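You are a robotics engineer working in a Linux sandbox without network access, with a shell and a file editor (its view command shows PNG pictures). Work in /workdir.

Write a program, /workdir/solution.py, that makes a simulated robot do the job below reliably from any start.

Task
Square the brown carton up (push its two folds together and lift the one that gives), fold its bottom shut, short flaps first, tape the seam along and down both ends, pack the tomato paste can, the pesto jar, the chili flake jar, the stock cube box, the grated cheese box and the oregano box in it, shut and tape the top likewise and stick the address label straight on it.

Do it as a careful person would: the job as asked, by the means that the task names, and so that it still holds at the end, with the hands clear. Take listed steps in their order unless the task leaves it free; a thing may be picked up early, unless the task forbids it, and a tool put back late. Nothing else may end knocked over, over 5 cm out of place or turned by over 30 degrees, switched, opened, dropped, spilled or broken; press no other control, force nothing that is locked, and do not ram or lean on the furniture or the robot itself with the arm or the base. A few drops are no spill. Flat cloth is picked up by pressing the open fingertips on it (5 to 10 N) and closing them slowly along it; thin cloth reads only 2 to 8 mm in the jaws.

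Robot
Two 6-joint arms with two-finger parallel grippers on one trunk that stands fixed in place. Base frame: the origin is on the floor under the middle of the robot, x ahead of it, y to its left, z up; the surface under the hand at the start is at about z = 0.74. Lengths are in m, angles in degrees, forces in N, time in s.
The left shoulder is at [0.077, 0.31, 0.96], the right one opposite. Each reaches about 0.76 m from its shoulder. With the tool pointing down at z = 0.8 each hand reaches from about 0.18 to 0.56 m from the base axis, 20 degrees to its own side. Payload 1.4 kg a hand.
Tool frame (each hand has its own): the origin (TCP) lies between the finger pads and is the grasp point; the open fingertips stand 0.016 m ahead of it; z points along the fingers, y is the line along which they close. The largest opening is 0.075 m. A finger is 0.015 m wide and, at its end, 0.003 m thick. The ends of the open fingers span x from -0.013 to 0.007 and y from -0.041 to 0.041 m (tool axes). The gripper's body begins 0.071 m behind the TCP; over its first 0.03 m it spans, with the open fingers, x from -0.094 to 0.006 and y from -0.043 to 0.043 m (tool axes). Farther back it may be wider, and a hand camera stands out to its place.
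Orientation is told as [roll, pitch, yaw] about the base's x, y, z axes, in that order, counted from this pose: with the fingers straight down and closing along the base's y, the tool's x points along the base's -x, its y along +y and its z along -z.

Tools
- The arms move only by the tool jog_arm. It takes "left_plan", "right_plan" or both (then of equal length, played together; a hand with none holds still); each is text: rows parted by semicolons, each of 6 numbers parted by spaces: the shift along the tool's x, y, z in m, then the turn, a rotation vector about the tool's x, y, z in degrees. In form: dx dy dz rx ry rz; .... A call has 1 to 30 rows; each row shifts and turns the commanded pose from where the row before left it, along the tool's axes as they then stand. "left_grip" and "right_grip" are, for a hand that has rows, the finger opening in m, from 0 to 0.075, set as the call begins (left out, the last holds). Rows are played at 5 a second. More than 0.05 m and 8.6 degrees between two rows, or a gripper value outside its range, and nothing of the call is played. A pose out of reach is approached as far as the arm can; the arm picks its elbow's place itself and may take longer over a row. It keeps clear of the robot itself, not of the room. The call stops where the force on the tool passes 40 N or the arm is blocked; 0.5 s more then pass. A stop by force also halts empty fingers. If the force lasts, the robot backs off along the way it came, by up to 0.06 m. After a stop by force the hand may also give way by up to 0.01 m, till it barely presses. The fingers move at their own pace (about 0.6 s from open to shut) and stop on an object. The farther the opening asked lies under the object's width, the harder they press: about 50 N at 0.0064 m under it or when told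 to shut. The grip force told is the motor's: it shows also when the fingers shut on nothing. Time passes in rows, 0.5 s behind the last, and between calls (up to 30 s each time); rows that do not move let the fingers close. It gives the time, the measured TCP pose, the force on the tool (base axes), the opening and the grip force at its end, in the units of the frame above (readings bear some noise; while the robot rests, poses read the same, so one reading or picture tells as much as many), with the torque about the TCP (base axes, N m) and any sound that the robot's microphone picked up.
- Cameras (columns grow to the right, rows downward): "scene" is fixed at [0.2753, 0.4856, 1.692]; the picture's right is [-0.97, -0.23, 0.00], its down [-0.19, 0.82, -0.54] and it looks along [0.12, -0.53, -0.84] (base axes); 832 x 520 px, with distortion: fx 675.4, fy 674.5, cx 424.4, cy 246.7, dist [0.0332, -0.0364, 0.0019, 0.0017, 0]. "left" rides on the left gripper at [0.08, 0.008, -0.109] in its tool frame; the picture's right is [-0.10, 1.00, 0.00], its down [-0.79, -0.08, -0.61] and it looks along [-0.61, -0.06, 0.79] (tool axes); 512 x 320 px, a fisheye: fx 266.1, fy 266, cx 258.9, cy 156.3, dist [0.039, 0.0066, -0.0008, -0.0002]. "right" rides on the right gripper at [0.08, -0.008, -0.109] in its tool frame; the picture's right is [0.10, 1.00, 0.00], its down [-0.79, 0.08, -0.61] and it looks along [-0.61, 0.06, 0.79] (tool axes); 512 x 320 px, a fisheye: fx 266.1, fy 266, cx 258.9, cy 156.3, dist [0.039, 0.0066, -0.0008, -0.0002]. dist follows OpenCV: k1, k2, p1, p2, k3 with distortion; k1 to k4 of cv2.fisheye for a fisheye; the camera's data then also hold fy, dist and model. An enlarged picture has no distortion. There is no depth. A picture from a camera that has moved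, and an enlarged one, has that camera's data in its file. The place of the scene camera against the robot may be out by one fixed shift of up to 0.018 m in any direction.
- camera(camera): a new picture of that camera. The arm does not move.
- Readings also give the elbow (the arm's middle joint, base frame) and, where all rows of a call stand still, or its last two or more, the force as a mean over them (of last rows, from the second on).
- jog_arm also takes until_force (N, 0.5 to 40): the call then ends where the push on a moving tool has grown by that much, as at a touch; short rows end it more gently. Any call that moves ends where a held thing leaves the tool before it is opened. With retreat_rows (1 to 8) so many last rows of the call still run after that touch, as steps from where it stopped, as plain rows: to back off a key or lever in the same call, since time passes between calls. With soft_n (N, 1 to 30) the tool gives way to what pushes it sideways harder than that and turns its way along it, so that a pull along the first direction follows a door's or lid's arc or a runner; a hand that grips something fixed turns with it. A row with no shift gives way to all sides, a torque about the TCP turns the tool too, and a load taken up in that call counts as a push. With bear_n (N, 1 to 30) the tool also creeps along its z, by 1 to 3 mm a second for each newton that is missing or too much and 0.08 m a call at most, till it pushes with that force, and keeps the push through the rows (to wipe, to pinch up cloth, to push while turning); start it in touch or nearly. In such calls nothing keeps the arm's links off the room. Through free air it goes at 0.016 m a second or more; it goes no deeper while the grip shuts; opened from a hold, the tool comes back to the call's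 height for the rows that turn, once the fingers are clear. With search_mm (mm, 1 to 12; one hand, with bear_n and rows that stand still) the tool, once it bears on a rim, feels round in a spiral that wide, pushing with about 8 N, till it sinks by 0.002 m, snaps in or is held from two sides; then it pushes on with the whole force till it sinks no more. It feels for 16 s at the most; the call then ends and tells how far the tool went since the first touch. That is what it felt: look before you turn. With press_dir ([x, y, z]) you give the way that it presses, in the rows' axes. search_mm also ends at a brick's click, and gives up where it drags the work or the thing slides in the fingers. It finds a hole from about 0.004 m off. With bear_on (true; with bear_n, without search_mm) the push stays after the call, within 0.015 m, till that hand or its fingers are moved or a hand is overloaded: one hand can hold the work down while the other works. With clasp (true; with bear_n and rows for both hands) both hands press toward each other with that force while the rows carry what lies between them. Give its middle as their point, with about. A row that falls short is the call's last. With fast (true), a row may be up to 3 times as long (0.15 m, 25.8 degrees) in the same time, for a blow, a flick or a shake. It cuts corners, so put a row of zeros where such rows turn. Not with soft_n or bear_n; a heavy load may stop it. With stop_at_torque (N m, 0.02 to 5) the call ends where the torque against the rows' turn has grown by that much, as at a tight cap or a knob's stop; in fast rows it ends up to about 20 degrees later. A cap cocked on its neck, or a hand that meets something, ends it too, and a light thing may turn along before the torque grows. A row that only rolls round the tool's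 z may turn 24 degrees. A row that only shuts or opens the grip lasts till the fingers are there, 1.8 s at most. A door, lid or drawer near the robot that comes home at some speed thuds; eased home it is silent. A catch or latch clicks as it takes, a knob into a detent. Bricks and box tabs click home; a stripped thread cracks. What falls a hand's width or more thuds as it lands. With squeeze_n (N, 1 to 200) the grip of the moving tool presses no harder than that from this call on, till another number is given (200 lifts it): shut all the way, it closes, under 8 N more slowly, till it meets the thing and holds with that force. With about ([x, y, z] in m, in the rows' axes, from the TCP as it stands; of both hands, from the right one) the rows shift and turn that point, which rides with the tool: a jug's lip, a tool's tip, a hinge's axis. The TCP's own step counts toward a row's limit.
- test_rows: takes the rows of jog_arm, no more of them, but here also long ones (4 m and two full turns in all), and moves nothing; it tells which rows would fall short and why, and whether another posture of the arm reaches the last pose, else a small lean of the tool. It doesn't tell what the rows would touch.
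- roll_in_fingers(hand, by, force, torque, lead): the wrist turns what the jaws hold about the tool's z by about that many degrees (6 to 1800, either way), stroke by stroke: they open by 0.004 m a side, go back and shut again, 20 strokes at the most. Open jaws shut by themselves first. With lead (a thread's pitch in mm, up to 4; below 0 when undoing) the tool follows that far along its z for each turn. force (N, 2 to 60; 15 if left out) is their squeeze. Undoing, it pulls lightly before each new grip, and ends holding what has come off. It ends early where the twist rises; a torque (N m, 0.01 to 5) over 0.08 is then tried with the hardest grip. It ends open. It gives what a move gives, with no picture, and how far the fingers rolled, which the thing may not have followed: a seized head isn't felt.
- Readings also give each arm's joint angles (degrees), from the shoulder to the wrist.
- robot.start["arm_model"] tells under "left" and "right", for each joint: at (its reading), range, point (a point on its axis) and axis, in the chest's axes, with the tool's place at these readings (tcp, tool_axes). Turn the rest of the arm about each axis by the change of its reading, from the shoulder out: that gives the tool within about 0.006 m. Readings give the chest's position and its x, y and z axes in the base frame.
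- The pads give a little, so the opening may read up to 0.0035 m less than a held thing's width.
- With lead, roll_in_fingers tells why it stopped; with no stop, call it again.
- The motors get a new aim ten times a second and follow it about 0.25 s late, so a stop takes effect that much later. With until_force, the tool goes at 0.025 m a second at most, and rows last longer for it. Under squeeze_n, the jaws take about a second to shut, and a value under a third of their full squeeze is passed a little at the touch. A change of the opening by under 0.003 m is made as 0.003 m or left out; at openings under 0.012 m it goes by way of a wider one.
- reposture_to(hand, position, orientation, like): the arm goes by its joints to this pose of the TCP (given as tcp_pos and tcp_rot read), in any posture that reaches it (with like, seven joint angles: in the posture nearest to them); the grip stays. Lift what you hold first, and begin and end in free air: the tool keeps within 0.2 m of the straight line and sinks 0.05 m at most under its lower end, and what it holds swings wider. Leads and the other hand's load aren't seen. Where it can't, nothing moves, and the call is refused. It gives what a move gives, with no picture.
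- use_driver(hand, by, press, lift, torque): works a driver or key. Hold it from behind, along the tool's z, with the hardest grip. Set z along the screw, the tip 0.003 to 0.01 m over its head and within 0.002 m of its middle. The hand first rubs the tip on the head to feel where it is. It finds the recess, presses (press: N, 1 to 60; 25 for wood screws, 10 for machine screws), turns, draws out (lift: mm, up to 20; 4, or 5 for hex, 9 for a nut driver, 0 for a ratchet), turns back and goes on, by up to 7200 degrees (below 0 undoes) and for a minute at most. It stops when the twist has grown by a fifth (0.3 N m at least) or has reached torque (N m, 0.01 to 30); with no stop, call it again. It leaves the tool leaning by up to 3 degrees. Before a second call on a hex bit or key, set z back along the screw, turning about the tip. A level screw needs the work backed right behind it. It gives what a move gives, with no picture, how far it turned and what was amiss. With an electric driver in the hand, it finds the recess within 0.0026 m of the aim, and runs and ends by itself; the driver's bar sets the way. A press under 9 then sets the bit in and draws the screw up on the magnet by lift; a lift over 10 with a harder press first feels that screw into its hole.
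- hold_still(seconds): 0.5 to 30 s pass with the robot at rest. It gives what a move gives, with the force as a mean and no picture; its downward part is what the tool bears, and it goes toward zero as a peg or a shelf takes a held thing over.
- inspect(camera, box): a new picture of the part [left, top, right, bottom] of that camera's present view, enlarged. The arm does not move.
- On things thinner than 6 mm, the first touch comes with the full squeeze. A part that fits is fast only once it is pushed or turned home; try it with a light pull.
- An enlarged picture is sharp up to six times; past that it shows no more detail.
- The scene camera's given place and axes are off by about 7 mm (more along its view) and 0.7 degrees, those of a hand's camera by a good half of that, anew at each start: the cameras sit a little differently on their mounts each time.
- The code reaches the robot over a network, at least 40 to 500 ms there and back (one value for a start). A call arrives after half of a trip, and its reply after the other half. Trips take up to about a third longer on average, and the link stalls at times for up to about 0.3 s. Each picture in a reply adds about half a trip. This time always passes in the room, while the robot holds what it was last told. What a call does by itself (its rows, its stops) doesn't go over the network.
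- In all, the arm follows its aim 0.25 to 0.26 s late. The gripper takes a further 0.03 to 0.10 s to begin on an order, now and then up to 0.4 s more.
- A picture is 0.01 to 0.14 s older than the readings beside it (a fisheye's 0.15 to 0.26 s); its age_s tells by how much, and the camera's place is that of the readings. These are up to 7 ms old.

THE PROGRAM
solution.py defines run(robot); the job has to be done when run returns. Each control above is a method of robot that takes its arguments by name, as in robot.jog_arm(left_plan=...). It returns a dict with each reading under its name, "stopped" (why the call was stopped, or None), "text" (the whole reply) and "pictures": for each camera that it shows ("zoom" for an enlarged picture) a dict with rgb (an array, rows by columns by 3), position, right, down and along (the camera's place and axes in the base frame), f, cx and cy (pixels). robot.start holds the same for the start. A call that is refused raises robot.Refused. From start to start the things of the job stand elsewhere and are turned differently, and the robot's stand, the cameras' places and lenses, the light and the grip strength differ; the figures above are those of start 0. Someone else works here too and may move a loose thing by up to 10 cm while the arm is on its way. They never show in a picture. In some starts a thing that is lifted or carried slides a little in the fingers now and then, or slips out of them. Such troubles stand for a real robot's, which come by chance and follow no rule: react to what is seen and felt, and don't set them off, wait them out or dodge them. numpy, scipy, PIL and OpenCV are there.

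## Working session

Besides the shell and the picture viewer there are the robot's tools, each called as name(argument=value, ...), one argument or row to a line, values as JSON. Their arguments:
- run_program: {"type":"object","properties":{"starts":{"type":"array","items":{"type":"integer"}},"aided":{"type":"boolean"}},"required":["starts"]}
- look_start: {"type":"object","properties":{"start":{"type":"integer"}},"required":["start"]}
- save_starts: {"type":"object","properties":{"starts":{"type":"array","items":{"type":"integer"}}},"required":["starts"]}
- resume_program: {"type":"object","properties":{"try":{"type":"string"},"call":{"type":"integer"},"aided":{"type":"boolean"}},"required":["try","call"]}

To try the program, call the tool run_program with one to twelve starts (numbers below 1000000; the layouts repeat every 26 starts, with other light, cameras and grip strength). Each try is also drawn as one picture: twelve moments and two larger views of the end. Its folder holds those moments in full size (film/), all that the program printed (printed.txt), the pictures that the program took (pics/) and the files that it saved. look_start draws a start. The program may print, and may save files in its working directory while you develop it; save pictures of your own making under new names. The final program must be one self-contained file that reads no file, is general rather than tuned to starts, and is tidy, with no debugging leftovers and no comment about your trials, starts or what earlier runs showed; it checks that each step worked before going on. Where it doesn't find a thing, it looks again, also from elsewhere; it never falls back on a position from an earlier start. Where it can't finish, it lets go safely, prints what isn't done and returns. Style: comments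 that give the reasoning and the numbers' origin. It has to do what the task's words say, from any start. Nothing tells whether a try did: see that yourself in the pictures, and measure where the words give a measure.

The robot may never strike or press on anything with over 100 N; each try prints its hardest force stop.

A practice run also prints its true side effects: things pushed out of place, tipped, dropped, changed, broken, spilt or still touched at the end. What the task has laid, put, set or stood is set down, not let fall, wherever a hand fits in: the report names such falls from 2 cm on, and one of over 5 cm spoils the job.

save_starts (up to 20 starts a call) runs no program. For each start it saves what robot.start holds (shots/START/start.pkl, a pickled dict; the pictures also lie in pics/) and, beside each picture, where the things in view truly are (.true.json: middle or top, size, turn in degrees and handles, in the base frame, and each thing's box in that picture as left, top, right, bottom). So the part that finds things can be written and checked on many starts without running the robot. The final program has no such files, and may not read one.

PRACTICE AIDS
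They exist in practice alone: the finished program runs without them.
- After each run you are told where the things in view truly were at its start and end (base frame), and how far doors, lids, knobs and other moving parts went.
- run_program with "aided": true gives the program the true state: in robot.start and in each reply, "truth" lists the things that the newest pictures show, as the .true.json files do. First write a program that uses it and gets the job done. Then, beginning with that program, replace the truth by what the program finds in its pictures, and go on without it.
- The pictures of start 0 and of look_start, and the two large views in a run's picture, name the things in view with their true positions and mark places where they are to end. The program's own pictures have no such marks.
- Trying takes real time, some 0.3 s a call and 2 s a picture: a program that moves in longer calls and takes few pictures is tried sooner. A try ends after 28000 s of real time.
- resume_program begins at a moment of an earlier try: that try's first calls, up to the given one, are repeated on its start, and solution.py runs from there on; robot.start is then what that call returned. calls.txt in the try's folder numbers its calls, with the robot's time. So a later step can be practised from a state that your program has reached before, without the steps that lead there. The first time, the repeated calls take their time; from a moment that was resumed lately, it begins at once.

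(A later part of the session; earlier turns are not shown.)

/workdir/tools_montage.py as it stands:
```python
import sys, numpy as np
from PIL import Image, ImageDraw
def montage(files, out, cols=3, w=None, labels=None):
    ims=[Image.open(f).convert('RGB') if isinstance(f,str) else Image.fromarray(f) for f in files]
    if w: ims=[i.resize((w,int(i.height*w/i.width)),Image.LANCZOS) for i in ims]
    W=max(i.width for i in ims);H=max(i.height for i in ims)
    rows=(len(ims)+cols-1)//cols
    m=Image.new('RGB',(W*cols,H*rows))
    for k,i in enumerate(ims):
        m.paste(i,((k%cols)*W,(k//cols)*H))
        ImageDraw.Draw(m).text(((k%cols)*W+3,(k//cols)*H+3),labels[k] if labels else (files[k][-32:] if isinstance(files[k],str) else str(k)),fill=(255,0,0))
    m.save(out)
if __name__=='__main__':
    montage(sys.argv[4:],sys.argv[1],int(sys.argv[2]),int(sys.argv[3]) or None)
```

run_program(
  starts=[88,89,90,91,92,95,100,101,103,106],
  aided=true,
)

```text
start 88: the program ran to its end; ended at 1382 s after 649 calls; force stops 0; side effects: none; picture: runs/109_start88/film.png
truly, at the start (base frame, m): brown carton middle [0.419, 0.063, 0.742], turned -65.0 degrees; tomato paste can middle [0.54, 0.29, 0.78], turned 87.0 degrees; brown carton inside top [0.379, 0.044, 0.828], turned -65.0 degrees; pesto jar middle [0.442, 0.287, 0.782], turned 92.0 degrees; chili flake jar middle [0.344, 0.285, 0.784], turned 97.0 degrees; stock cube box middle [0.537, 0.39, 0.764], turned 91.0 degrees; grated cheese box middle [0.439, 0.387, 0.778], turned 96.0 degrees; oregano box middle [0.341, 0.385, 0.774], turned 90.0 degrees; address label middle [0.543, -0.352, 0.815], turned -60.0 degrees; brown carton front bottom flap middle [0.334, 0.024, 0.742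], turned to 0.0 degrees (shut 90.0, open 0.0); brown carton left bottom flap middle [0.323, 0.057, 0.749], turned to 0.0 degrees (shut 90.0, open 0.0); goods board middle [0.44, 0.337, 0.744], turned 92.0 degrees; brown carton back bottom flap middle [0.406, -0.13, 0.752], turned to 0.0 degrees (shut 90.0, open 0.0); brown carton left wall middle [0.405, 0.095, 0.749], turned to 2.0 degrees (shut 90.0, open 0.0); brown carton back wall middle [0.491, -0.091, 0.752], turned to 178.0 degrees (shut 90.0, open 0.0); brown carton left top flap middle [0.486, 0.133, 0.749], turned to 0.0 degrees (shut 90.0, open 0.0)
truly, at the end (base frame, m): brown carton middle [0.605, -0.027, 0.792], turned -73.0 degrees; address label middle [0.478, -0.062, 0.845], turned 17.0 degrees; red tape gun middle [0.387, -0.445, 0.778], turned 85.0 degrees; packing board middle [0.383, -0.442, 0.744], turned -93.0 degrees; goods board middle [0.44, 0.337, 0.744], turned 92.0 degrees; label feeder middle [0.562, -0.349, 0.777], turned -60.0 degrees; brown carton right top flap middle [0.546, -0.125, 0.839], turned to 89.8 degrees (shut 90.0, open 0.0)
truly, parts that move: brown carton front bottom flap turns from 90 (shut) to 0 (open) degrees: 0 at the start, -1 to 90.3 on the way, 90 at the end; brown carton left bottom flap turns from 90 (shut) to 0 (open) degrees: 0 at the start, 0 to 148.1 on the way, 89.7 at the end; brown carton back bottom flap turns from 90 (shut) to 0 (open) degrees: 0 at the start, -1.3 to 90.3 on the way, 90 at the end; brown carton left wall turns from 90 (shut) to 0 (open) degrees: 2 at the start, 2 to 135.1 on the way, 91.6 at the end; brown carton back wall turns from 90 (shut) to 0 (open) degrees: 178 at the start, 45 to 178 on the way, 88.4 at the end;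 brown carton left top flap turns from 90 (shut) to 0 (open) degrees: 0 at the start, 0 to 106.6 on the way, 89.8 at the end; brown carton right bottom flap turns from 90 (shut) to 0 (open) degrees: -0 at the start, -0.3 to 145.2 on the way, 89.7 at the end; brown carton back top flap turns from 90 (shut) to 0 (open) degrees: 0 at the start, 0 to 90.3 on the way, 90 at the end

start 89: the program ran to its end; ended at 1513 s after 810 calls; force stops 0; side effects: none; picture: runs/109_start89/film.png
truly, at the start (base frame, m): brown carton middle [0.457, -0.085, 0.742], turned -96.0 degrees; tomato paste can middle [0.416, 0.256, 0.78], turned -90.0 degrees; brown carton inside top [0.413, -0.08, 0.828], turned -96.0 degrees; pesto jar middle [0.513, 0.265, 0.782], turned -85.0 degrees; chili flake jar middle [0.611, 0.274, 0.784], turned -80.0 degrees; stock cube box middle [0.425, 0.156, 0.764], turned -86.0 degrees; grated cheese box middle [0.522, 0.165, 0.778], turned -81.0 degrees; oregano box middle [0.62, 0.174, 0.774], turned -87.0 degrees; address label middle [0.626, -0.458, 0.815], turned -74.0 degrees; brown carton front bottom flap middle [0.364, -0.074, 0.742], turned to 0.0 degrees (shut 90.0, open 0.0); brown carton left bottom flap middle [0.371, -0.04, 0.749], turned to 0.0 degrees (shut 90.0, open 0.0); brown carton back bottom flap middle [0.345, -0.243, 0.752], turned to 0.0 degrees (shut 90.0, open 0.0); brown carton left wall middle [0.461, -0.05, 0.749], turned to 2.0 degrees (shut 90.0, open 0.0); brown carton right bottom flap middle [0.345, -0.278, 0.745], turned to -0.0 degrees (shut 90.0, open 0.0); brown carton back wall middle [0.438, -0.253, 0.752], turned to 178.0 degrees (shut 90.0, open 0.0); brown carton right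 wall middle [0.434, -0.288, 0.745], turned to 2.0 degrees (shut 90.0, open 0.0)
truly, at the end (base frame, m): brown carton middle [0.614, -0.07, 0.792], turned -75.0 degrees; address label middle [0.491, -0.099, 0.845], turned 15.0 degrees; red tape gun middle [0.422, -0.572, 0.778], turned 84.0 degrees; packing board middle [0.42, -0.567, 0.744], turned -95.0 degrees; brown carton right top flap middle [0.551, -0.167, 0.839], turned to 89.8 degrees (shut 90.0, open 0.0); brown carton right wall middle [0.561, -0.209, 0.792], turned to 91.2 degrees (shut 90.0, open 0.0); brown carton back top flap middle [0.487, -0.1, 0.843], turned to 90.1 degrees (shut 90.0, open 0.0); goods board middle [0.518, 0.215, 0.744], turned -85.0 degrees; brown carton back wall middle [0.445, -0.112, 0.792], turned to 88.8 degrees (shut 90.0, open 0.0)
truly, parts that move: brown carton front bottom flap turns from 90 (shut) to 0 (open) degrees: 0 at the start, 0 to 90.3 on the way, 90 at the end; brown carton left bottom flap turns from 90 (shut) to 0 (open) degrees: 0 at the start, -0.9 to 147.5 on the way, 89.7 at the end; brown carton back bottom flap turns from 90 (shut) to 0 (open) degrees: 0 at the start, 0 to 90.3 on the way, 90 at the end; brown carton left wall turns from 90 (shut) to 0 (open) degrees: 2 at the start, 2 to 135 on the way, 91.2 at the end; brown carton right bottom flap turns from 90 (shut) to 0 (open) degrees: -0 at the start, -2.1 to 147.2 on the way, 89.7 at the end; brown carton back wall turns from 90 (shut) to 0 (open) degrees: 178 at the start, 45 to 178 on the way, 88.8 at the end; brown carton right wall turns from 90 (shut) to 0 (open) degrees: 2 at the start, 2 to 135 on the way, 91.2 at the end; brown carton right top flap turns from 90 (shut) to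 0 (open) degrees: -0 at the start, -0 to 109.3 on the way, 89.8 at the end

start 90: the program ran to its end; ended at 1437 s after 679 calls; force stops 0; side effects: none; picture: runs/109_start90/film.png
truly, at the start (base frame, m): brown carton middle [0.463, 0.029, 0.742], turned -65.0 degrees; tomato paste can middle [0.363, 0.37, 0.78], turned -94.0 degrees; brown carton inside top [0.422, 0.011, 0.828], turned -65.0 degrees; pesto jar middle [0.461, 0.372, 0.782], turned -89.0 degrees; chili flake jar middle [0.559, 0.374, 0.784], turned -84.0 degrees; stock cube box middle [0.364, 0.27, 0.764], turned -90.0 degrees; grated cheese box middle [0.462, 0.272, 0.778], turned -85.0 degrees; oregano box middle [0.56, 0.274, 0.774], turned -91.0 degrees; address label middle [0.554, -0.37, 0.815], turned -80.0 degrees; goods board middle [0.461, 0.322, 0.744], turned -89.0 degrees; brown carton left bottom flap middle [0.366, 0.024, 0.749], turned to 0.0 degrees (shut 90.0, open 0.0); brown carton front bottom flap middle [0.377, -0.01, 0.742], turned to 0.0 degrees (shut 90.0, open 0.0); brown carton back bottom flap middle [0.448, -0.164, 0.752], turned to 0.0 degrees (shut 90.0, open 0.0); brown carton left wall middle [0.448, 0.061, 0.749], turned to 2.0 degrees (shut 90.0, open 0.0); brown carton left top flap middle [0.53, 0.099, 0.749], turned to 0.0 degrees (shut 90.0, open 0.0); brown carton back wall middle [0.534, -0.125, 0.752], turned to 178.0 degrees (shut 90.0, open 0.0)
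truly, at the end (base frame, m): brown carton middle [0.62, -0.055, 0.792], turned -74.0 degrees; address label middle [0.495, -0.087, 0.845], turned 17.0 degrees; red tape gun middle [0.404, -0.47, 0.778], turned 85.0 degrees; packing board middle [0.398, -0.466, 0.744], turned -94.0 degrees; goods board middle [0.462, 0.322, 0.744], turned -89.0 degrees; label feeder middle [0.58, -0.366, 0.777], turned -80.0 degrees; brown carton right top flap middle [0.559, -0.152, 0.839], turned to 89.8 degrees (shut 90.0, open 0.0); brown carton right wall middle [0.57, -0.194, 0.792], turned to 91.4 degrees (shut 90.0, open 0.0); brown carton back top flap middle [0.493, -0.087, 0.843], turned to 90.1 degrees (shut 90.0, open 0.0); brown carton back wall middle [0.452, -0.099, 0.792], turned to 88.6 degrees (shut 90.0, open 0.0)
truly, parts that move: brown carton left bottom flap turns from 90 (shut) to 0 (open) degrees: 0 at the start, 0 to 149.4 on the way, 89.7 at the end; brown carton front bottom flap turns from 90 (shut) to 0 (open) degrees: 0 at the start, -1.5 to 90.3 on the way, 90 at the end; brown carton back bottom flap turns from 90 (shut) to 0 (open) degrees: 0 at the start, -1.7 to 90.3 on the way, 90 at the end; brown carton left wall turns from 90 (shut) to 0 (open) degrees: 2 at the start, 2 to 135 on the way, 91.4 at the end; brown carton left top flap turns from 90 (shut) to 0 (open) degrees: 0 at the start, -0.8 to 106.6 on the way, 89.8 at the end; brown carton back wall turns from 90 (shut) to 0 (open) degrees: 178 at the start, 45 to 178 on the way, 88.6 at the end; brown carton right bottom flap turns from 90 (shut) to 0 (open) degrees: -0 at the start, -0.7 to 145.2 on the way, 89.7 at the end; brown carton front top flap turns from 90 (shut) to 0 (open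) degrees: 0 at the start, 0 to 90.3 on the way, 90.1 at the end

start 91: the program ran to its end; ended at 1451 s after 687 calls; force stops 0; side effects: none; picture: runs/109_start91/film.png
truly, at the start (base frame, m): brown carton middle [0.42, -0.121, 0.742], turned -55.0 degrees; tomato paste can middle [0.548, 0.121, 0.78], turned 84.0 degrees; brown carton inside top [0.384, -0.146, 0.828], turned -55.0 degrees; pesto jar middle [0.45, 0.122, 0.782], turned 89.0 degrees; chili flake jar middle [0.352, 0.124, 0.784], turned 94.0 degrees; stock cube box middle [0.55, 0.22, 0.764], turned 88.0 degrees; grated cheese box middle [0.452, 0.222, 0.778], turned 93.0 degrees; oregano box middle [0.354, 0.224, 0.774], turned 87.0 degrees; address label middle [0.525, -0.476, 0.815], turned -115.0 degrees; brown carton left bottom flap middle [0.326, -0.144, 0.749], turned to 0.0 degrees (shut 90.0, open 0.0); brown carton front bottom flap middle [0.343, -0.175, 0.742], turned to 0.0 degrees (shut 90.0, open 0.0); brown carton left wall middle [0.4, -0.092, 0.749], turned to 2.0 degrees (shut 90.0, open 0.0); brown carton back bottom flap middle [0.441, -0.314, 0.752], turned to 0.0 degrees (shut 90.0, open 0.0); brown carton left top flap middle [0.473, -0.04, 0.749], turned to 0.0 degrees (shut 90.0, open 0.0); brown carton front top flap middle [0.497, -0.067, 0.742], turned to 0.0 degrees (shut 90.0, open 0.0); brown carton back wall middle [0.518, -0.259, 0.752], turned to 178.0 degrees (shut 90.0, open 0.0)
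truly, at the end (base frame, m): brown carton middle [0.583, -0.113, 0.792], turned -85.0 degrees; address label middle [0.457, -0.126, 0.845], turned 3.0 degrees; red tape gun middle [0.365, -0.58, 0.778], turned 86.0 degrees; packing board middle [0.364, -0.581, 0.744], turned -93.0 degrees; brown carton right top flap middle [0.502, -0.201, 0.839], turned to 89.8 degrees (shut 90.0, open 0.0); brown carton right wall middle [0.506, -0.244, 0.792], turned to 88.4 degrees (shut 90.0, open 0.0); label feeder middle [0.548, -0.487, 0.777], turned -115.0 degrees; brown carton back top flap middle [0.453, -0.128, 0.843], turned to 90.0 degrees (shut 90.0, open 0.0); brown carton back wall middle [0.41, -0.132, 0.792], turned to 91.6 degrees (shut 90.0, open 0.0); goods board middle [0.451, 0.172, 0.744], turned 89.0 degrees; brown carton front top flap middle [0.54, -0.117, 0.843], turned to 90.1 degrees (shut 90.0, open 0.0); blue t-shirt middle [0.647, 0.405, 0.784], its own corners (two of the hem, then the upper outer ends) [[0.759, 0.408, 0.743], [0.645, 0.405, 0.741], [0.747, 0.476, 0.741], [0.723, 0.345, 0.741]], the middle of its top edge [0.524, 0.436, 0.743], 12% lying open
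truly, parts that move: brown carton left bottom flap turns from 90 (shut) to 0 (open) degrees: 0 at the start, -0.6 to 149.4 on the way, 89.7 at the end; brown carton front bottom flap turns from 90 (shut) to 0 (open) degrees: 0 at the start, 0 to 90.3 on the way, 90 at the end; brown carton left wall turns from 90 (shut) to 0 (open) degrees: 2 at the start, 2 to 135.1 on the way, 88.4 at the end; brown carton back bottom flap turns from 90 (shut) to 0 (open) degrees: 0 at the start, 0 to 90.3 on the way, 90 at the end; brown carton left top flap turns from 90 (shut) to 0 (open) degrees: 0 at the start, 0 to 106.6 on the way, 89.8 at the end; brown carton front top flap turns from 90 (shut) to 0 (open) degrees: 0 at the start, 0 to 90.3 on the way, 90.1 at the end; brown carton back wall turns from 90 (shut) to 0 (open) degrees: 178 at the start, 45 to 178 on the way, 91.6 at the end; brown carton right bottom flap turns from 90 (shut) to 0 (open) degrees: -0 at the start, -1.4 to 143.4 on the way, 89.7 at the end

start 92: the program ran to its end; ended at 1553 s after 714 calls; force stops 0; side effects: none; picture: runs/109_start92/film.png
truly, at the start (base frame, m): brown carton middle [0.362, -0.038, 0.742], turned -88.0 degrees; tomato paste can middle [0.56, 0.158, 0.78], turned 78.0 degrees; brown carton inside top [0.317, -0.039, 0.828], turned -88.0 degrees; pesto jar middle [0.462, 0.171, 0.782], turned 83.0 degrees; chili flake jar middle [0.365, 0.183, 0.784], turned 88.0 degrees; stock cube box middle [0.573, 0.257, 0.764], turned 82.0 degrees; grated cheese box middle [0.475, 0.27, 0.778], turned 87.0 degrees; oregano box middle [0.378, 0.282, 0.774], turned 81.0 degrees; address label middle [0.529, -0.476, 0.815], turned -64.0 degrees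; brown carton front bottom flap middle [0.268, -0.041, 0.742], turned to 0.0 degrees (shut 90.0, open 0.0); brown carton left bottom flap middle [0.271, -0.006, 0.749], turned to 0.0 degrees (shut 90.0, open 0.0); brown carton back bottom flap middle [0.275, -0.211, 0.752], turned to 0.0 degrees (shut 90.0, open 0.0); brown carton left wall middle [0.361, -0.002, 0.749], turned to 2.0 degrees (shut 90.0, open 0.0); brown carton back wall middle [0.369, -0.207, 0.752], turned to 178.0 degrees (shut 90.0, open 0.0); brown carton left top flap middle [0.45, 0.001, 0.749], turned to 0.0 degrees (shut 90.0, open 0.0); brown carton front top flap middle [0.456, -0.034, 0.742], turned to 0.0 degrees (shut 90.0, open 0.0)
truly, at the end (base frame, m): brown carton middle [0.608, -0.065, 0.792], turned -74.0 degrees; address label middle [0.483, -0.102, 0.845], turned 17.0 degrees; red tape gun middle [0.325, -0.554, 0.778], turned 80.0 degrees; packing board middle [0.327, -0.553, 0.744], turned -101.0 degrees; label feeder middle [0.553, -0.465, 0.777], turned -64.0 degrees; blue t-shirt middle [0.594, 0.453, 0.779], its own corners (two of the hem, then the upper outer ends) [[0.709, 0.458, 0.743], [0.595, 0.455, 0.741], [0.688, 0.549, 0.741], [0.674, 0.395, 0.741]], the middle of its top edge [0.473, 0.488, 0.743], 13% lying open; goods board middle [0.469, 0.22, 0.744], turned 83.0 degrees; brown carton right top flap middle [0.547, -0.164, 0.839], turned to 89.8 degrees (shut 90.0, open 0.0); brown carton back top flap middle [0.483, -0.1, 0.843], turned to 90.0 degrees (shut 90.0, open 0.0); brown carton right wall middle [0.559, -0.206, 0.792], turned to 90.5 degrees (shut 90.0, open 0.0); brown carton back wall middle [0.441, -0.112, 0.792], turned to 89.5 degrees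 (shut 90.0, open 0.0)
truly, parts that move: brown carton front bottom flap turns from 90 (shut) to 0 (open) degrees: 0 at the start, 0 to 90.3 on the way, 90 at the end; brown carton left bottom flap turns from 90 (shut) to 0 (open) degrees: 0 at the start, -1 to 148.9 on the way, 89.7 at the end; brown carton back bottom flap turns from 90 (shut) to 0 (open) degrees: 0 at the start, 0 to 90.3 on the way, 90 at the end; brown carton left wall turns from 90 (shut) to 0 (open) degrees: 2 at the start, 2 to 135 on the way, 90.5 at the end; brown carton back wall turns from 90 (shut) to 0 (open) degrees: 178 at the start, 45 to 178 on the way, 89.5 at the end; brown carton left top flap turns from 90 (shut) to 0 (open) degrees: 0 at the start, -0.6 to 106.6 on the way, 89.8 at the end; brown carton front top flap turns from 90 (shut) to 0 (open) degrees: 0 at the start, 0 to 90.3 on the way, 90 at the end; brown carton back top flap turns from 90 (shut) to 0 (open) degrees: 0 at the start, 0 to 90.3 on the way, 90 at the end

start 95: the program ran to its end; ended at 1613 s after 719 calls; force stops 0; side effects: none; picture: runs/109_start95/film.png
truly, at the start (base frame, m): brown carton middle [0.493, 0.009, 0.742], turned -82.0 degrees; tomato paste can middle [0.459, 0.319, 0.78], turned -99.0 degrees; brown carton inside top [0.449, 0.003, 0.828], turned -82.0 degrees; pesto jar middle [0.557, 0.311, 0.782], turned -94.0 degrees; chili flake jar middle [0.654, 0.304, 0.784], turned -89.0 degrees; stock cube box middle [0.451, 0.219, 0.764], turned -95.0 degrees; grated cheese box middle [0.549, 0.212, 0.778], turned -90.0 degrees; oregano box middle [0.647, 0.204, 0.774], turned -96.0 degrees; address label middle [0.63, -0.381, 0.815], turned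 -81.0 degrees; brown carton front bottom flap middle [0.4, -0.004, 0.742], turned to 0.0 degrees (shut 90.0, open 0.0); brown carton left bottom flap middle [0.399, 0.031, 0.749], turned to 0.0 degrees (shut 90.0, open 0.0); brown carton back bottom flap middle [0.423, -0.172, 0.752], turned to 0.0 degrees (shut 90.0, open 0.0); brown carton left wall middle [0.488, 0.044, 0.749], turned to 2.0 degrees (shut 90.0, open 0.0); brown carton back wall middle [0.516, -0.159, 0.752], turned to 178.0 degrees (shut 90.0, open 0.0); brown carton left top flap middle [0.577, 0.056, 0.749], turned to 0.0 degrees (shut 90.0, open 0.0); brown carton front top flap middle [0.586, 0.022, 0.742], turned to 0.0 degrees (shut 90.0, open 0.0)
truly, at the end (base frame, m): brown carton middle [0.586, -0.108, 0.792], turned -84.0 degrees; address label middle [0.459, -0.123, 0.845], turned 6.0 degrees; red tape gun middle [0.455, -0.494, 0.778], turned 90.0 degrees; packing board middle [0.454, -0.487, 0.744], turned -90.0 degrees; brown carton right top flap middle [0.507, -0.198, 0.839], turned to 89.8 degrees (shut 90.0, open 0.0); brown carton right wall middle [0.513, -0.241, 0.792], turned to 88.4 degrees (shut 90.0, open 0.0); brown carton back top flap middle [0.456, -0.127, 0.843], turned to 90.1 degrees (shut 90.0, open 0.0); brown carton back wall middle [0.413, -0.131, 0.792], turned to 91.6 degrees (shut 90.0, open 0.0); goods board middle [0.553, 0.261, 0.744], turned -94.0 degrees; brown carton front top flap middle [0.543, -0.113, 0.843], turned to 90.1 degrees (shut 90.0, open 0.0)
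truly, parts that move: brown carton front bottom flap turns from 90 (shut) to 0 (open) degrees: 0 at the start, 0 to 90.3 on the way, 90 at the end; brown carton left bottom flap turns from 90 (shut) to 0 (open) degrees: 0 at the start, -1.5 to 145.4 on the way, 89.7 at the end; brown carton back bottom flap turns from 90 (shut) to 0 (open) degrees: 0 at the start, 0 to 90.3 on the way, 90 at the end; brown carton left wall turns from 90 (shut) to 0 (open) degrees: 2 at the start, 2 to 135 on the way, 88.4 at the end; brown carton back wall turns from 90 (shut) to 0 (open) degrees: 178 at the start, 45 to 178 on the way, 91.6 at the end; brown carton left top flap turns from 90 (shut) to 0 (open) degrees: 0 at the start, -0.8 to 106.6 on the way, 89.8 at the end; brown carton front top flap turns from 90 (shut) to 0 (open) degrees: 0 at the start, 0 to 90.3 on the way, 90.1 at the end; brown carton right bottom flap turns from 90 (shut) to 0 (open) degrees: -0 at the start, -0 to 147 on the way, 89.7 at the end

start 100: the program ran to its end; ended at 1781 s after 821 calls; force stops 0; side effects: none; picture: runs/109_start100/film.png
truly, at the start (base frame, m): brown carton middle [0.527, 0.022, 0.742], turned -102.0 degrees; tomato paste can middle [0.45, 0.368, 0.78], turned -95.0 degrees; brown carton inside top [0.483, 0.031, 0.828], turned -102.0 degrees; pesto jar middle [0.548, 0.369, 0.782], turned -90.0 degrees; chili flake jar middle [0.646, 0.37, 0.784], turned -85.0 degrees; stock cube box middle [0.451, 0.268, 0.764], turned -91.0 degrees; grated cheese box middle [0.549, 0.269, 0.778], turned -86.0 degrees; oregano box middle [0.647, 0.27, 0.774], turned -92.0 degrees; address label middle [0.624, -0.358, 0.815], turned -74.0 degrees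; brown carton back bottom flap middle [0.399, -0.124, 0.752], turned to 0.0 degrees (shut 90.0, open 0.0); brown carton right bottom flap middle [0.395, -0.159, 0.745], turned to -0.0 degrees (shut 90.0, open 0.0); brown carton front bottom flap middle [0.435, 0.042, 0.742], turned to 0.0 degrees (shut 90.0, open 0.0); brown carton left bottom flap middle [0.447, 0.075, 0.749], turned to 0.0 degrees (shut 90.0, open 0.0); brown carton back wall middle [0.491, -0.144, 0.752], turned to 178.0 degrees (shut 90.0, open 0.0); brown carton left wall middle [0.535, 0.056, 0.749], turned to 2.0 degrees (shut 90.0, open 0.0); brown carton back top flap middle [0.582, -0.164, 0.752], turned to 0.0 degrees (shut 90.0, open 0.0)
truly, at the end (base frame, m): brown carton middle [0.618, -0.057, 0.792], turned -73.0 degrees; address label middle [0.493, -0.087, 0.845], turned 16.0 degrees; red tape gun middle [0.487, -0.44, 0.778], turned 84.0 degrees; packing board middle [0.468, -0.464, 0.744], turned -94.0 degrees; goods board middle [0.548, 0.319, 0.744], turned -90.0 degrees; brown carton right top flap middle [0.558, -0.155, 0.839], turned to 89.8 degrees (shut 90.0, open 0.0); brown carton right wall middle [0.569, -0.197, 0.792], turned to 91.6 degrees (shut 90.0, open 0.0); brown carton back top flap middle [0.491, -0.09, 0.843], turned to 90.0 degrees (shut 90.0, open 0.0); brown carton back wall middle [0.45, -0.103, 0.792], turned to 88.4 degrees (shut 90.0, open 0.0); label feeder middle [0.649, -0.351, 0.777], turned -74.0 degrees
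truly, parts that move: brown carton back bottom flap turns from 90 (shut) to 0 (open) degrees: 0 at the start, 0 to 90.3 on the way, 90 at the end; brown carton right bottom flap turns from 90 (shut) to 0 (open) degrees: -0 at the start, -1.6 to 146.9 on the way, 89.7 at the end; brown carton front bottom flap turns from 90 (shut) to 0 (open) degrees: 0 at the start, 0 to 90.3 on the way, 90 at the end; brown carton left bottom flap turns from 90 (shut) to 0 (open) degrees: 0 at the start, -1.4 to 145.7 on the way, 89.7 at the end; brown carton back wall turns from 90 (shut) to 0 (open) degrees: 178 at the start, 45 to 178 on the way, 88.4 at the end; brown carton left wall turns from 90 (shut) to 0 (open) degrees: 2 at the start, 2 to 135 on the way, 91.6 at the end; brown carton back top flap turns from 90 (shut) to 0 (open) degrees: 0 at the start, 0 to 90.3 on the way, 90 at the end; brown carton right wall turns from 90 (shut) to 0 (open) degrees: 2 at the start, 2 to 135 on the way, 91.6 at the end

start 101: the program ran to its end; ended at 1904 s after 771 calls; force stops 0; side effects: none; picture: runs/109_start101/film.png
truly, at the start (base frame, m): tomato paste can middle [0.462, 0.297, 0.78], turned 91.0 degrees; brown carton inside top [0.369, 0.09, 0.828], turned -108.0 degrees; pesto jar middle [0.364, 0.286, 0.782], turned 96.0 degrees; chili flake jar middle [0.267, 0.276, 0.784], turned 101.0 degrees; stock cube box middle [0.451, 0.396, 0.764], turned 95.0 degrees; grated cheese box middle [0.354, 0.386, 0.778], turned 100.0 degrees; oregano box middle [0.256, 0.375, 0.774], turned 94.0 degrees; address label middle [0.5, -0.342, 0.815], turned -70.0 degrees; brown carton back bottom flap middle [0.27, -0.056, 0.752], turned to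 0.0 degrees (shut 90.0, open 0.0); brown carton right bottom flap middle [0.262, -0.091, 0.745], turned to -0.0 degrees (shut 90.0, open 0.0); brown carton front bottom flap middle [0.322, 0.105, 0.742], turned to 0.0 degrees (shut 90.0, open 0.0); brown carton back wall middle [0.359, -0.085, 0.752], turned to 178.0 degrees (shut 90.0, open 0.0); goods board middle [0.359, 0.336, 0.744], turned 96.0 degrees; brown carton left bottom flap middle [0.337, 0.137, 0.749], turned to 0.0 degrees (shut 90.0, open 0.0); brown carton right wall middle [0.348, -0.119, 0.745], turned to 2.0 degrees (shut 90.0, open 0.0); brown carton left wall middle [0.422, 0.11, 0.749], turned to 2.0 degrees (shut 90.0, open 0.0)
truly, at the end (base frame, m): brown carton middle [0.615, -0.024, 0.792], turned -71.0 degrees; address label middle [0.493, -0.065, 0.846], turned 19.0 degrees; red tape gun middle [0.344, -0.486, 0.778], turned 89.0 degrees; packing board middle [0.338, -0.48, 0.744], turned -90.0 degrees; goods board middle [0.359, 0.336, 0.744], turned 96.0 degrees; label feeder middle [0.524, -0.334, 0.777], turned -69.0 degrees; blue t-shirt middle [0.598, 0.554, 0.784], its own corners (two of the hem, then the upper outer ends) [[0.709, 0.558, 0.743], [0.595, 0.555, 0.741], [0.698, 0.625, 0.741], [0.673, 0.495, 0.741]], the middle of its top edge [0.475, 0.586, 0.743], 12% lying open; red napkin middle [0.569, -0.559, 0.758], its own corners [[0.564, -0.644, 0.741], [0.482, -0.525, 0.741], [0.512, -0.513, 0.741], [0.668, -0.526, 0.741]], 29% lying open; brown carton right top flap middle [0.557, -0.128, 0.839], turned to 89.8 degrees (shut 90.0, open 0.0)
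truly, parts that move: brown carton back bottom flap turns from 90 (shut) to 0 (open) degrees: 0 at the start, 0 to 90.3 on the way, 90 at the end; brown carton right bottom flap turns from 90 (shut) to 0 (open) degrees: -0 at the start, -0 to 147.3 on the way, 89.7 at the end; brown carton front bottom flap turns from 90 (shut) to 0 (open) degrees: 0 at the start, 0 to 90.3 on the way, 90 at the end; brown carton back wall turns from 90 (shut) to 0 (open) degrees: 178 at the start, 45 to 178 on the way, 91.4 at the end; brown carton left bottom flap turns from 90 (shut) to 0 (open) degrees: 0 at the start, -1.2 to 145.8 on the way, 89.7 at the end; brown carton right wall turns from 90 (shut) to 0 (open) degrees: 2 at the start, 2 to 90.9 on the way, 88.6 at the end; brown carton left wall turns from 90 (shut) to 0 (open) degrees: 2 at the start, 2 to 135 on the way, 88.6 at the end; brown carton right top flap turns from 90 (shut) to 0 (open) degrees: -0 at the start, -0.3 to 110.7 on the way, 89.8 at the end

start 103: the program ran to its end; ended at 1291 s after 689 calls; force stops 0; side effects: none; picture: runs/109_start103/film.png
truly, at the start (base frame, m): brown carton middle [0.39, 0.01, 0.742], turned -90.0 degrees; tomato paste can middle [0.317, 0.31, 0.78], turned -95.0 degrees; brown carton inside top [0.345, 0.01, 0.828], turned -90.0 degrees; pesto jar middle [0.415, 0.31, 0.782], turned -90.0 degrees; chili flake jar middle [0.513, 0.31, 0.784], turned -85.0 degrees; stock cube box middle [0.317, 0.21, 0.764], turned -91.0 degrees; grated cheese box middle [0.415, 0.21, 0.778], turned -86.0 degrees; oregano box middle [0.513, 0.21, 0.774], turned -92.0 degrees; address label middle [0.504, -0.395, 0.815], turned -90.0 degrees; brown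 carton front bottom flap middle [0.296, 0.01, 0.742], turned to 0.0 degrees (shut 90.0, open 0.0); brown carton left bottom flap middle [0.3, 0.045, 0.749], turned to 0.0 degrees (shut 90.0, open 0.0); brown carton back bottom flap middle [0.296, -0.16, 0.752], turned to 0.0 degrees (shut 90.0, open 0.0); brown carton left wall middle [0.39, 0.045, 0.749], turned to 2.0 degrees (shut 90.0, open 0.0); brown carton right bottom flap middle [0.3, -0.195, 0.745], turned to -0.0 degrees (shut 90.0, open 0.0); brown carton back wall middle [0.39, -0.16, 0.752], turned to 178.0 degrees (shut 90.0, open 0.0); brown carton right wall middle [0.39, -0.195, 0.745], turned to 2.0 degrees (shut 90.0, open 0.0)
truly, at the end (base frame, m): brown carton middle [0.612, -0.051, 0.792], turned -74.0 degrees; address label middle [0.488, -0.089, 0.845], turned 16.0 degrees; red tape gun middle [0.323, -0.482, 0.778], turned 90.0 degrees; packing board middle [0.32, -0.485, 0.744], turned -90.0 degrees; label feeder middle [0.53, -0.395, 0.777], turned -90.0 degrees; goods board middle [0.415, 0.26, 0.744], turned -90.0 degrees; blue t-shirt middle [0.598, 0.504, 0.784], its own corners (two of the hem, then the upper outer ends) [[0.709, 0.508, 0.743], [0.595, 0.505, 0.741], [0.698, 0.575, 0.741], [0.673, 0.445, 0.741]], the middle of its top edge [0.475, 0.536, 0.743], 12% lying open; brown carton right top flap middle [0.549, -0.153, 0.839], turned to 89.8 degrees (shut 90.0, open 0.0); brown carton right wall middle [0.562, -0.194, 0.792], turned to 88.1 degrees (shut 90.0, open 0.0); brown carton back top flap middle [0.488, -0.091, 0.843], turned to 90.1 degrees (shut 90.0, open 0.0); brown carton back wall middle [0.446, -0.103, 0.792], turned to 91.9 degrees (shut 90.0, open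 0.0); red napkin middle [0.569, -0.609, 0.758], its own corners [[0.564, -0.694, 0.741], [0.482, -0.575, 0.741], [0.512, -0.563, 0.741], [0.668, -0.576, 0.741]], 29% lying open
truly, parts that move: brown carton front bottom flap turns from 90 (shut) to 0 (open) degrees: 0 at the start, -0.5 to 90.3 on the way, 90 at the end; brown carton left bottom flap turns from 90 (shut) to 0 (open) degrees: 0 at the start, -1.3 to 146.9 on the way, 89.7 at the end; brown carton back bottom flap turns from 90 (shut) to 0 (open) degrees: 0 at the start, -0.2 to 90.3 on the way, 90 at the end; brown carton left wall turns from 90 (shut) to 0 (open) degrees: 2 at the start, 2 to 135 on the way, 88.1 at the end; brown carton right bottom flap turns from 90 (shut) to 0 (open) degrees: -0 at the start, -0.8 to 145.8 on the way, 89.7 at the end; brown carton back wall turns from 90 (shut) to 0 (open) degrees: 178 at the start, 45 to 178 on the way, 91.9 at the end; brown carton right wall turns from 90 (shut) to 0 (open) degrees: 2 at the start, 2 to 135 on the way, 88.1 at the end; brown carton back top flap turns from 90 (shut) to 0 (open) degrees: 0 at the start, 0 to 90.3 on the way, 90.1 at the end

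start 106: the program ran to its end; ended at 1193 s after 522 calls; force stops 0; side effects: parcel stock on the floor; parcel stock was dropped, not set down; picture: runs/109_start106/film.png
truly, at the start (base frame, m): brown carton middle [0.483, -0.138, 0.742], turned -103.0 degrees; tomato paste can middle [0.68, 0.115, 0.78], turned 79.0 degrees; brown carton inside top [0.439, -0.129, 0.828], turned -103.0 degrees; pesto jar middle [0.583, 0.125, 0.782], turned 84.0 degrees; chili flake jar middle [0.485, 0.134, 0.784], turned 89.0 degrees; stock cube box middle [0.69, 0.215, 0.764], turned 83.0 degrees; grated cheese box middle [0.592, 0.224, 0.778], turned 88.0 degrees; oregano box middle [0.495, 0.234, 0.774], turned 82.0 degrees; address label middle [0.614, -0.492, 0.815], turned -85.0 degrees; brown carton front bottom flap middle [0.391, -0.118, 0.742], turned to 0.0 degrees (shut 90.0, open 0.0); brown carton back bottom flap middle [0.354, -0.284, 0.752], turned to 0.0 degrees (shut 90.0, open 0.0); brown carton left bottom flap middle [0.403, -0.084, 0.749], turned to 0.0 degrees (shut 90.0, open 0.0); brown carton right bottom flap middle [0.35, -0.319, 0.745], turned to -0.0 degrees (shut 90.0, open 0.0); brown carton back wall middle [0.446, -0.304, 0.752], turned to 178.0 degrees (shut 90.0, open 0.0); brown carton left wall middle [0.491, -0.104, 0.749], turned to 2.0 degrees (shut 90.0, open 0.0); brown carton front top flap middle [0.574, -0.159, 0.742], turned to 0.0 degrees (shut 90.0, open 0.0)
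truly, at the end (base frame, m): brown carton middle [0.47, -0.049, 0.792], turned -91.0 degrees; tomato paste can middle [0.68, 0.115, 0.78], turned 79.0 degrees; brown carton inside top [0.383, -0.047, 0.748], turned -91.0 degrees; pesto jar middle [0.583, 0.125, 0.782], turned 84.0 degrees; chili flake jar middle [0.489, 0.14, 0.784], turned 88.0 degrees; stock cube box middle [-0.002, 0.371, 0.015], turned 29.0 degrees; grated cheese box middle [0.592, 0.224, 0.778], turned 88.0 degrees; oregano box middle [0.495, 0.234, 0.774], turned 82.0 degrees; address label middle [0.614, -0.492, 0.815], turned -85.0 degrees; brown carton front top flap middle [0.47, -0.049, 0.886], turned to 1.1 degrees (shut 90.0, open 0.0); brown carton left top flap middle [0.386, 0.076, 0.883], turned to 0.6 degrees (shut 90.0, open 0.0); brown carton right top flap middle [0.381, -0.166, 0.883], turned to 0.7 degrees (shut 90.0, open 0.0); brown carton left wall middle [0.386, 0.077, 0.793], turned to 91.3 degrees (shut 90.0, open 0.0); brown carton back top flap middle [0.297, -0.041, 0.887], turned to 0.7 degrees (shut 90.0, open 0.0); brown carton left bottom flap middle [0.384, 0.033, 0.746], turned to 89.7 degrees (shut 90.0, open 0.0); brown carton front bottom flap middle [0.427, -0.048, 0.742], turned to 90.0 degrees (shut 90.0, open 0.0)
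truly, parts that move: brown carton front bottom flap turns from 90 (shut) to 0 (open) degrees: 0 at the start, 0 to 90.3 on the way, 90 at the end; brown carton back bottom flap turns from 90 (shut) to 0 (open) degrees: 0 at the start, 0 to 90.3 on the way, 90.1 at the end; brown carton left bottom flap turns from 90 (shut) to 0 (open) degrees: 0 at the start, -0.2 to 147.1 on the way, 89.7 at the end; brown carton right bottom flap turns from 90 (shut) to 0 (open) degrees: -0 at the start, -0 to 147.4 on the way, 89.7 at the end; brown carton back wall turns from 90 (shut) to 0 (open) degrees: 178 at the start, 45 to 178 on the way, 88.7 at the end; brown carton left wall turns from 90 (shut) to 0 (open) degrees: 2 at the start, 2 to 135 on the way, 91.3 at the end; brown carton front top flap turns from 90 (shut) to 0 (open) degrees: 0 at the start, 0 to 1.4 on the way, 1.1 at the end; brown carton back top flap turns from 90 (shut) to 0 (open) degrees: 0 at the start, 0 to 0.7 on the way, 0.7 at the end
```

```bash
cd /workdir && ./an.py 109 2>&1 | cut -c1-220 | head -120
```

```text
#88 L10 END t1377 skew 0
#89 L11 END t1509 skew 0
   s1 @82 stopped in row 12 (right hand): arm was blocked (hand on something outside); com 
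   s8 @334 fingers have missed flap 
#90 L12 END t1432 skew 0
   s11 @343 tomato paste can is no longer where it was 
#91 L13 END t1446 skew 0
#92 L14 END t1548 skew 0
   s1 @80 stopped in row 11 (right hand): arm was blocked (hand on something outside); com 
#95 L17 END t1608 skew 0
   s2 @72 left hand out of reach, approached as far as arm can 
   s14 @458 fingers did not close on chili flake jar 
#100 L22 END t1776 skew 0
   s6 @244 right hand is held up at  
#101 L23 END t1899 skew 0
   s8 @274 left hand out of reach, approached as far as arm can 
   s8 @288 arms find no way to do it x4
   s14 @508 fingers did not close on chili flake jar 
#103 L25 END t1287 skew 0
#106 L2 stopped s9 t721 
   s9 <362 thud> 
   s9 @361 stock cube box is no longer where it was x2
   s9 @415 stock cube box is not to be seen x5
   s9 @522 GAVE UP pack stock cube box 
```

```bash
cd /workdir && ls runs | tail -14 && wc -l src/*.py && cat dev.py | head -60
```

```text
107_start86
107_start87
108_start81
108_start82
109_start100
109_start101
109_start103
109_start106
109_start88
109_start89
109_start90
109_start91
109_start92
109_start95
    99 src/body.py
   321 src/bot.py
    85 src/cam.py
    76 src/find.py
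    96 src/fit.py
   117 src/flaps.py
   165 src/goods.py
   224 src/job.py
   191 src/kin.py
    97 src/label.py
    93 src/main.py
   218 src/pack.py
   115 src/plan.py
   208 src/see.py
   154 src/shape.py
   178 src/square.py
    82 src/survey.py
   216 src/tape.py
   198 src/turn.py
  2933 total
import sys, os, json, pickle, glob
sys.path.insert(0,'/workdir')
exec(open('/workdir/src/kin.py').read()); exec(open('/workdir/src/cam.py').read())
for _f in ('shape','fit','body','bot','see','find'): exec(open(f'/workdir/src/{_f}.py').read())
from PIL import Image, ImageDraw
from tools_montage import montage
np.set_printoptions(precision=4,suppress=True,linewidth=170)
def loadview(f):
    d=json.load(open(f[:-4]+'.json')); d['rgb']=np.array(Image.open(f).convert('RGB')); return View(d)
def q6(r,h):
    q=r[h+'_joint angles']; return np.array(q[:2]+q[3:])
def truth0(s):
    T={}
    for c in ('scene','left','right'):
        for t in json.load(open(f'/workdir/shots/{s%26}/pics/000_{c}.true.json'))['things']: T[t['name']]=t
    return T
def last(n=1):
    return sorted(glob.glob('/workdir/runs/*'),key=lambda f:int(os.path.basename(f).split('_')[0]))[-n]

def overlay(V,cam,boxes,scale=1):
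    im=cv2.resize(V.rgb,None,fx=scale,fy=scale,interpolation=cv2.INTER_CUBIC).copy()
    o,l,px,n=outline(V,cam,boxes,0.005)
    for p in px: cv2.circle(im,tuple(np.rint((p+0.5)*scale-0.5).astype(int)),1,(0,255,0),-1)
    return im
def sheet(ims,cols,out='/workdir/tmp/m.png'):
    h=max(i.shape[0] for i in ims); w=max(i.shape[1] for i in ims); rows=-(-len(ims)//cols)
    S=np.zeros((rows*h,cols*w,3),np.uint8)
    for k,i in enumerate(ims): S[k//cols*h:k//cols*h+i.shape[0],k%cols*w:k%cols*w+i.shape[1]]=i
    Image.fromarray(S).save(out)
CAL={**pickle.load(open('/workdir/tmp/cal_a.pkl','rb')),**pickle.load(open('/workdir/tmp/cal_b.pkl','rb'))}
def views_of(n):
    d=glob.glob('/workdir/runs/07[89]_start%d'%n)[0]; out={}; arms={}
    for h in HANDS: A=arms[h]=Arm.__new__(Arm); A.hand=h; A.error,A.mount=CAL[n][h]
    for k,vs in pickle.load(open(d+'/views.pkl','rb')).items():
        out[k]=[]
        for a in vs:
            V=View.__new__(View); V.__dict__.update(a); V.screens=[]; V.smooth=cv2.GaussianBlur(V.rgb.astype(np.float32),(0,0),0.7); out[k].append(V)
            if V.hand:
                V.old=V.T; V.T=arms[V.hand].camera(V.q)
                if k.endswith('zoom'): W=out[k[:-5]][-1]; V.T=W.T@inv(W.old)@V.old
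    return out,json.load(open(d+'/truth.json'))
DATA=[n for n in range(25) if n not in (7,23,14,24)]
def kept(run,n):
    f=glob.glob('/workdir/runs/%s*/views_%04d_*.pkl'%(run,n))[0]; vs,T=pickle.load(open(f,'rb')); out=[]
    for a in vs:
        V=View.__new__(View); V.__dict__.update(a); V.screens=[]; V.smooth=cv2.GaussianBlur(V.rgb.astype(np.float32),(0,0),0.7); out.append(V)
    return out,T
def pics(run):
    """call number -> picture file"""
    d=glob.glob('/workdir/runs/%s*'%run)[0]; fs=[f for f in sorted(glob.glob(d+'/pics/*.png'),key=lambda f:int(os.path.basename(f).split('_')[0])) if not os.path.basename(f).startswith('000')]
    calls=[int(l.split()[0]) for l in open(d+'/calls.txt') if l.split()[-1] in ('camera','inspect')]
    return dict(zip(calls[-len(fs):],fs))
def show(run,calls,cols=3,scale=1):
    P=pics(run); sheet([cv2.resize(np.array(Image.open(P[c]).convert('RGB')),None,fx=scale,fy=scale,interpolation=cv2.INTER_AREA if scale<1 else cv2.INTER_CUBIC) for c in calls],cols)
```

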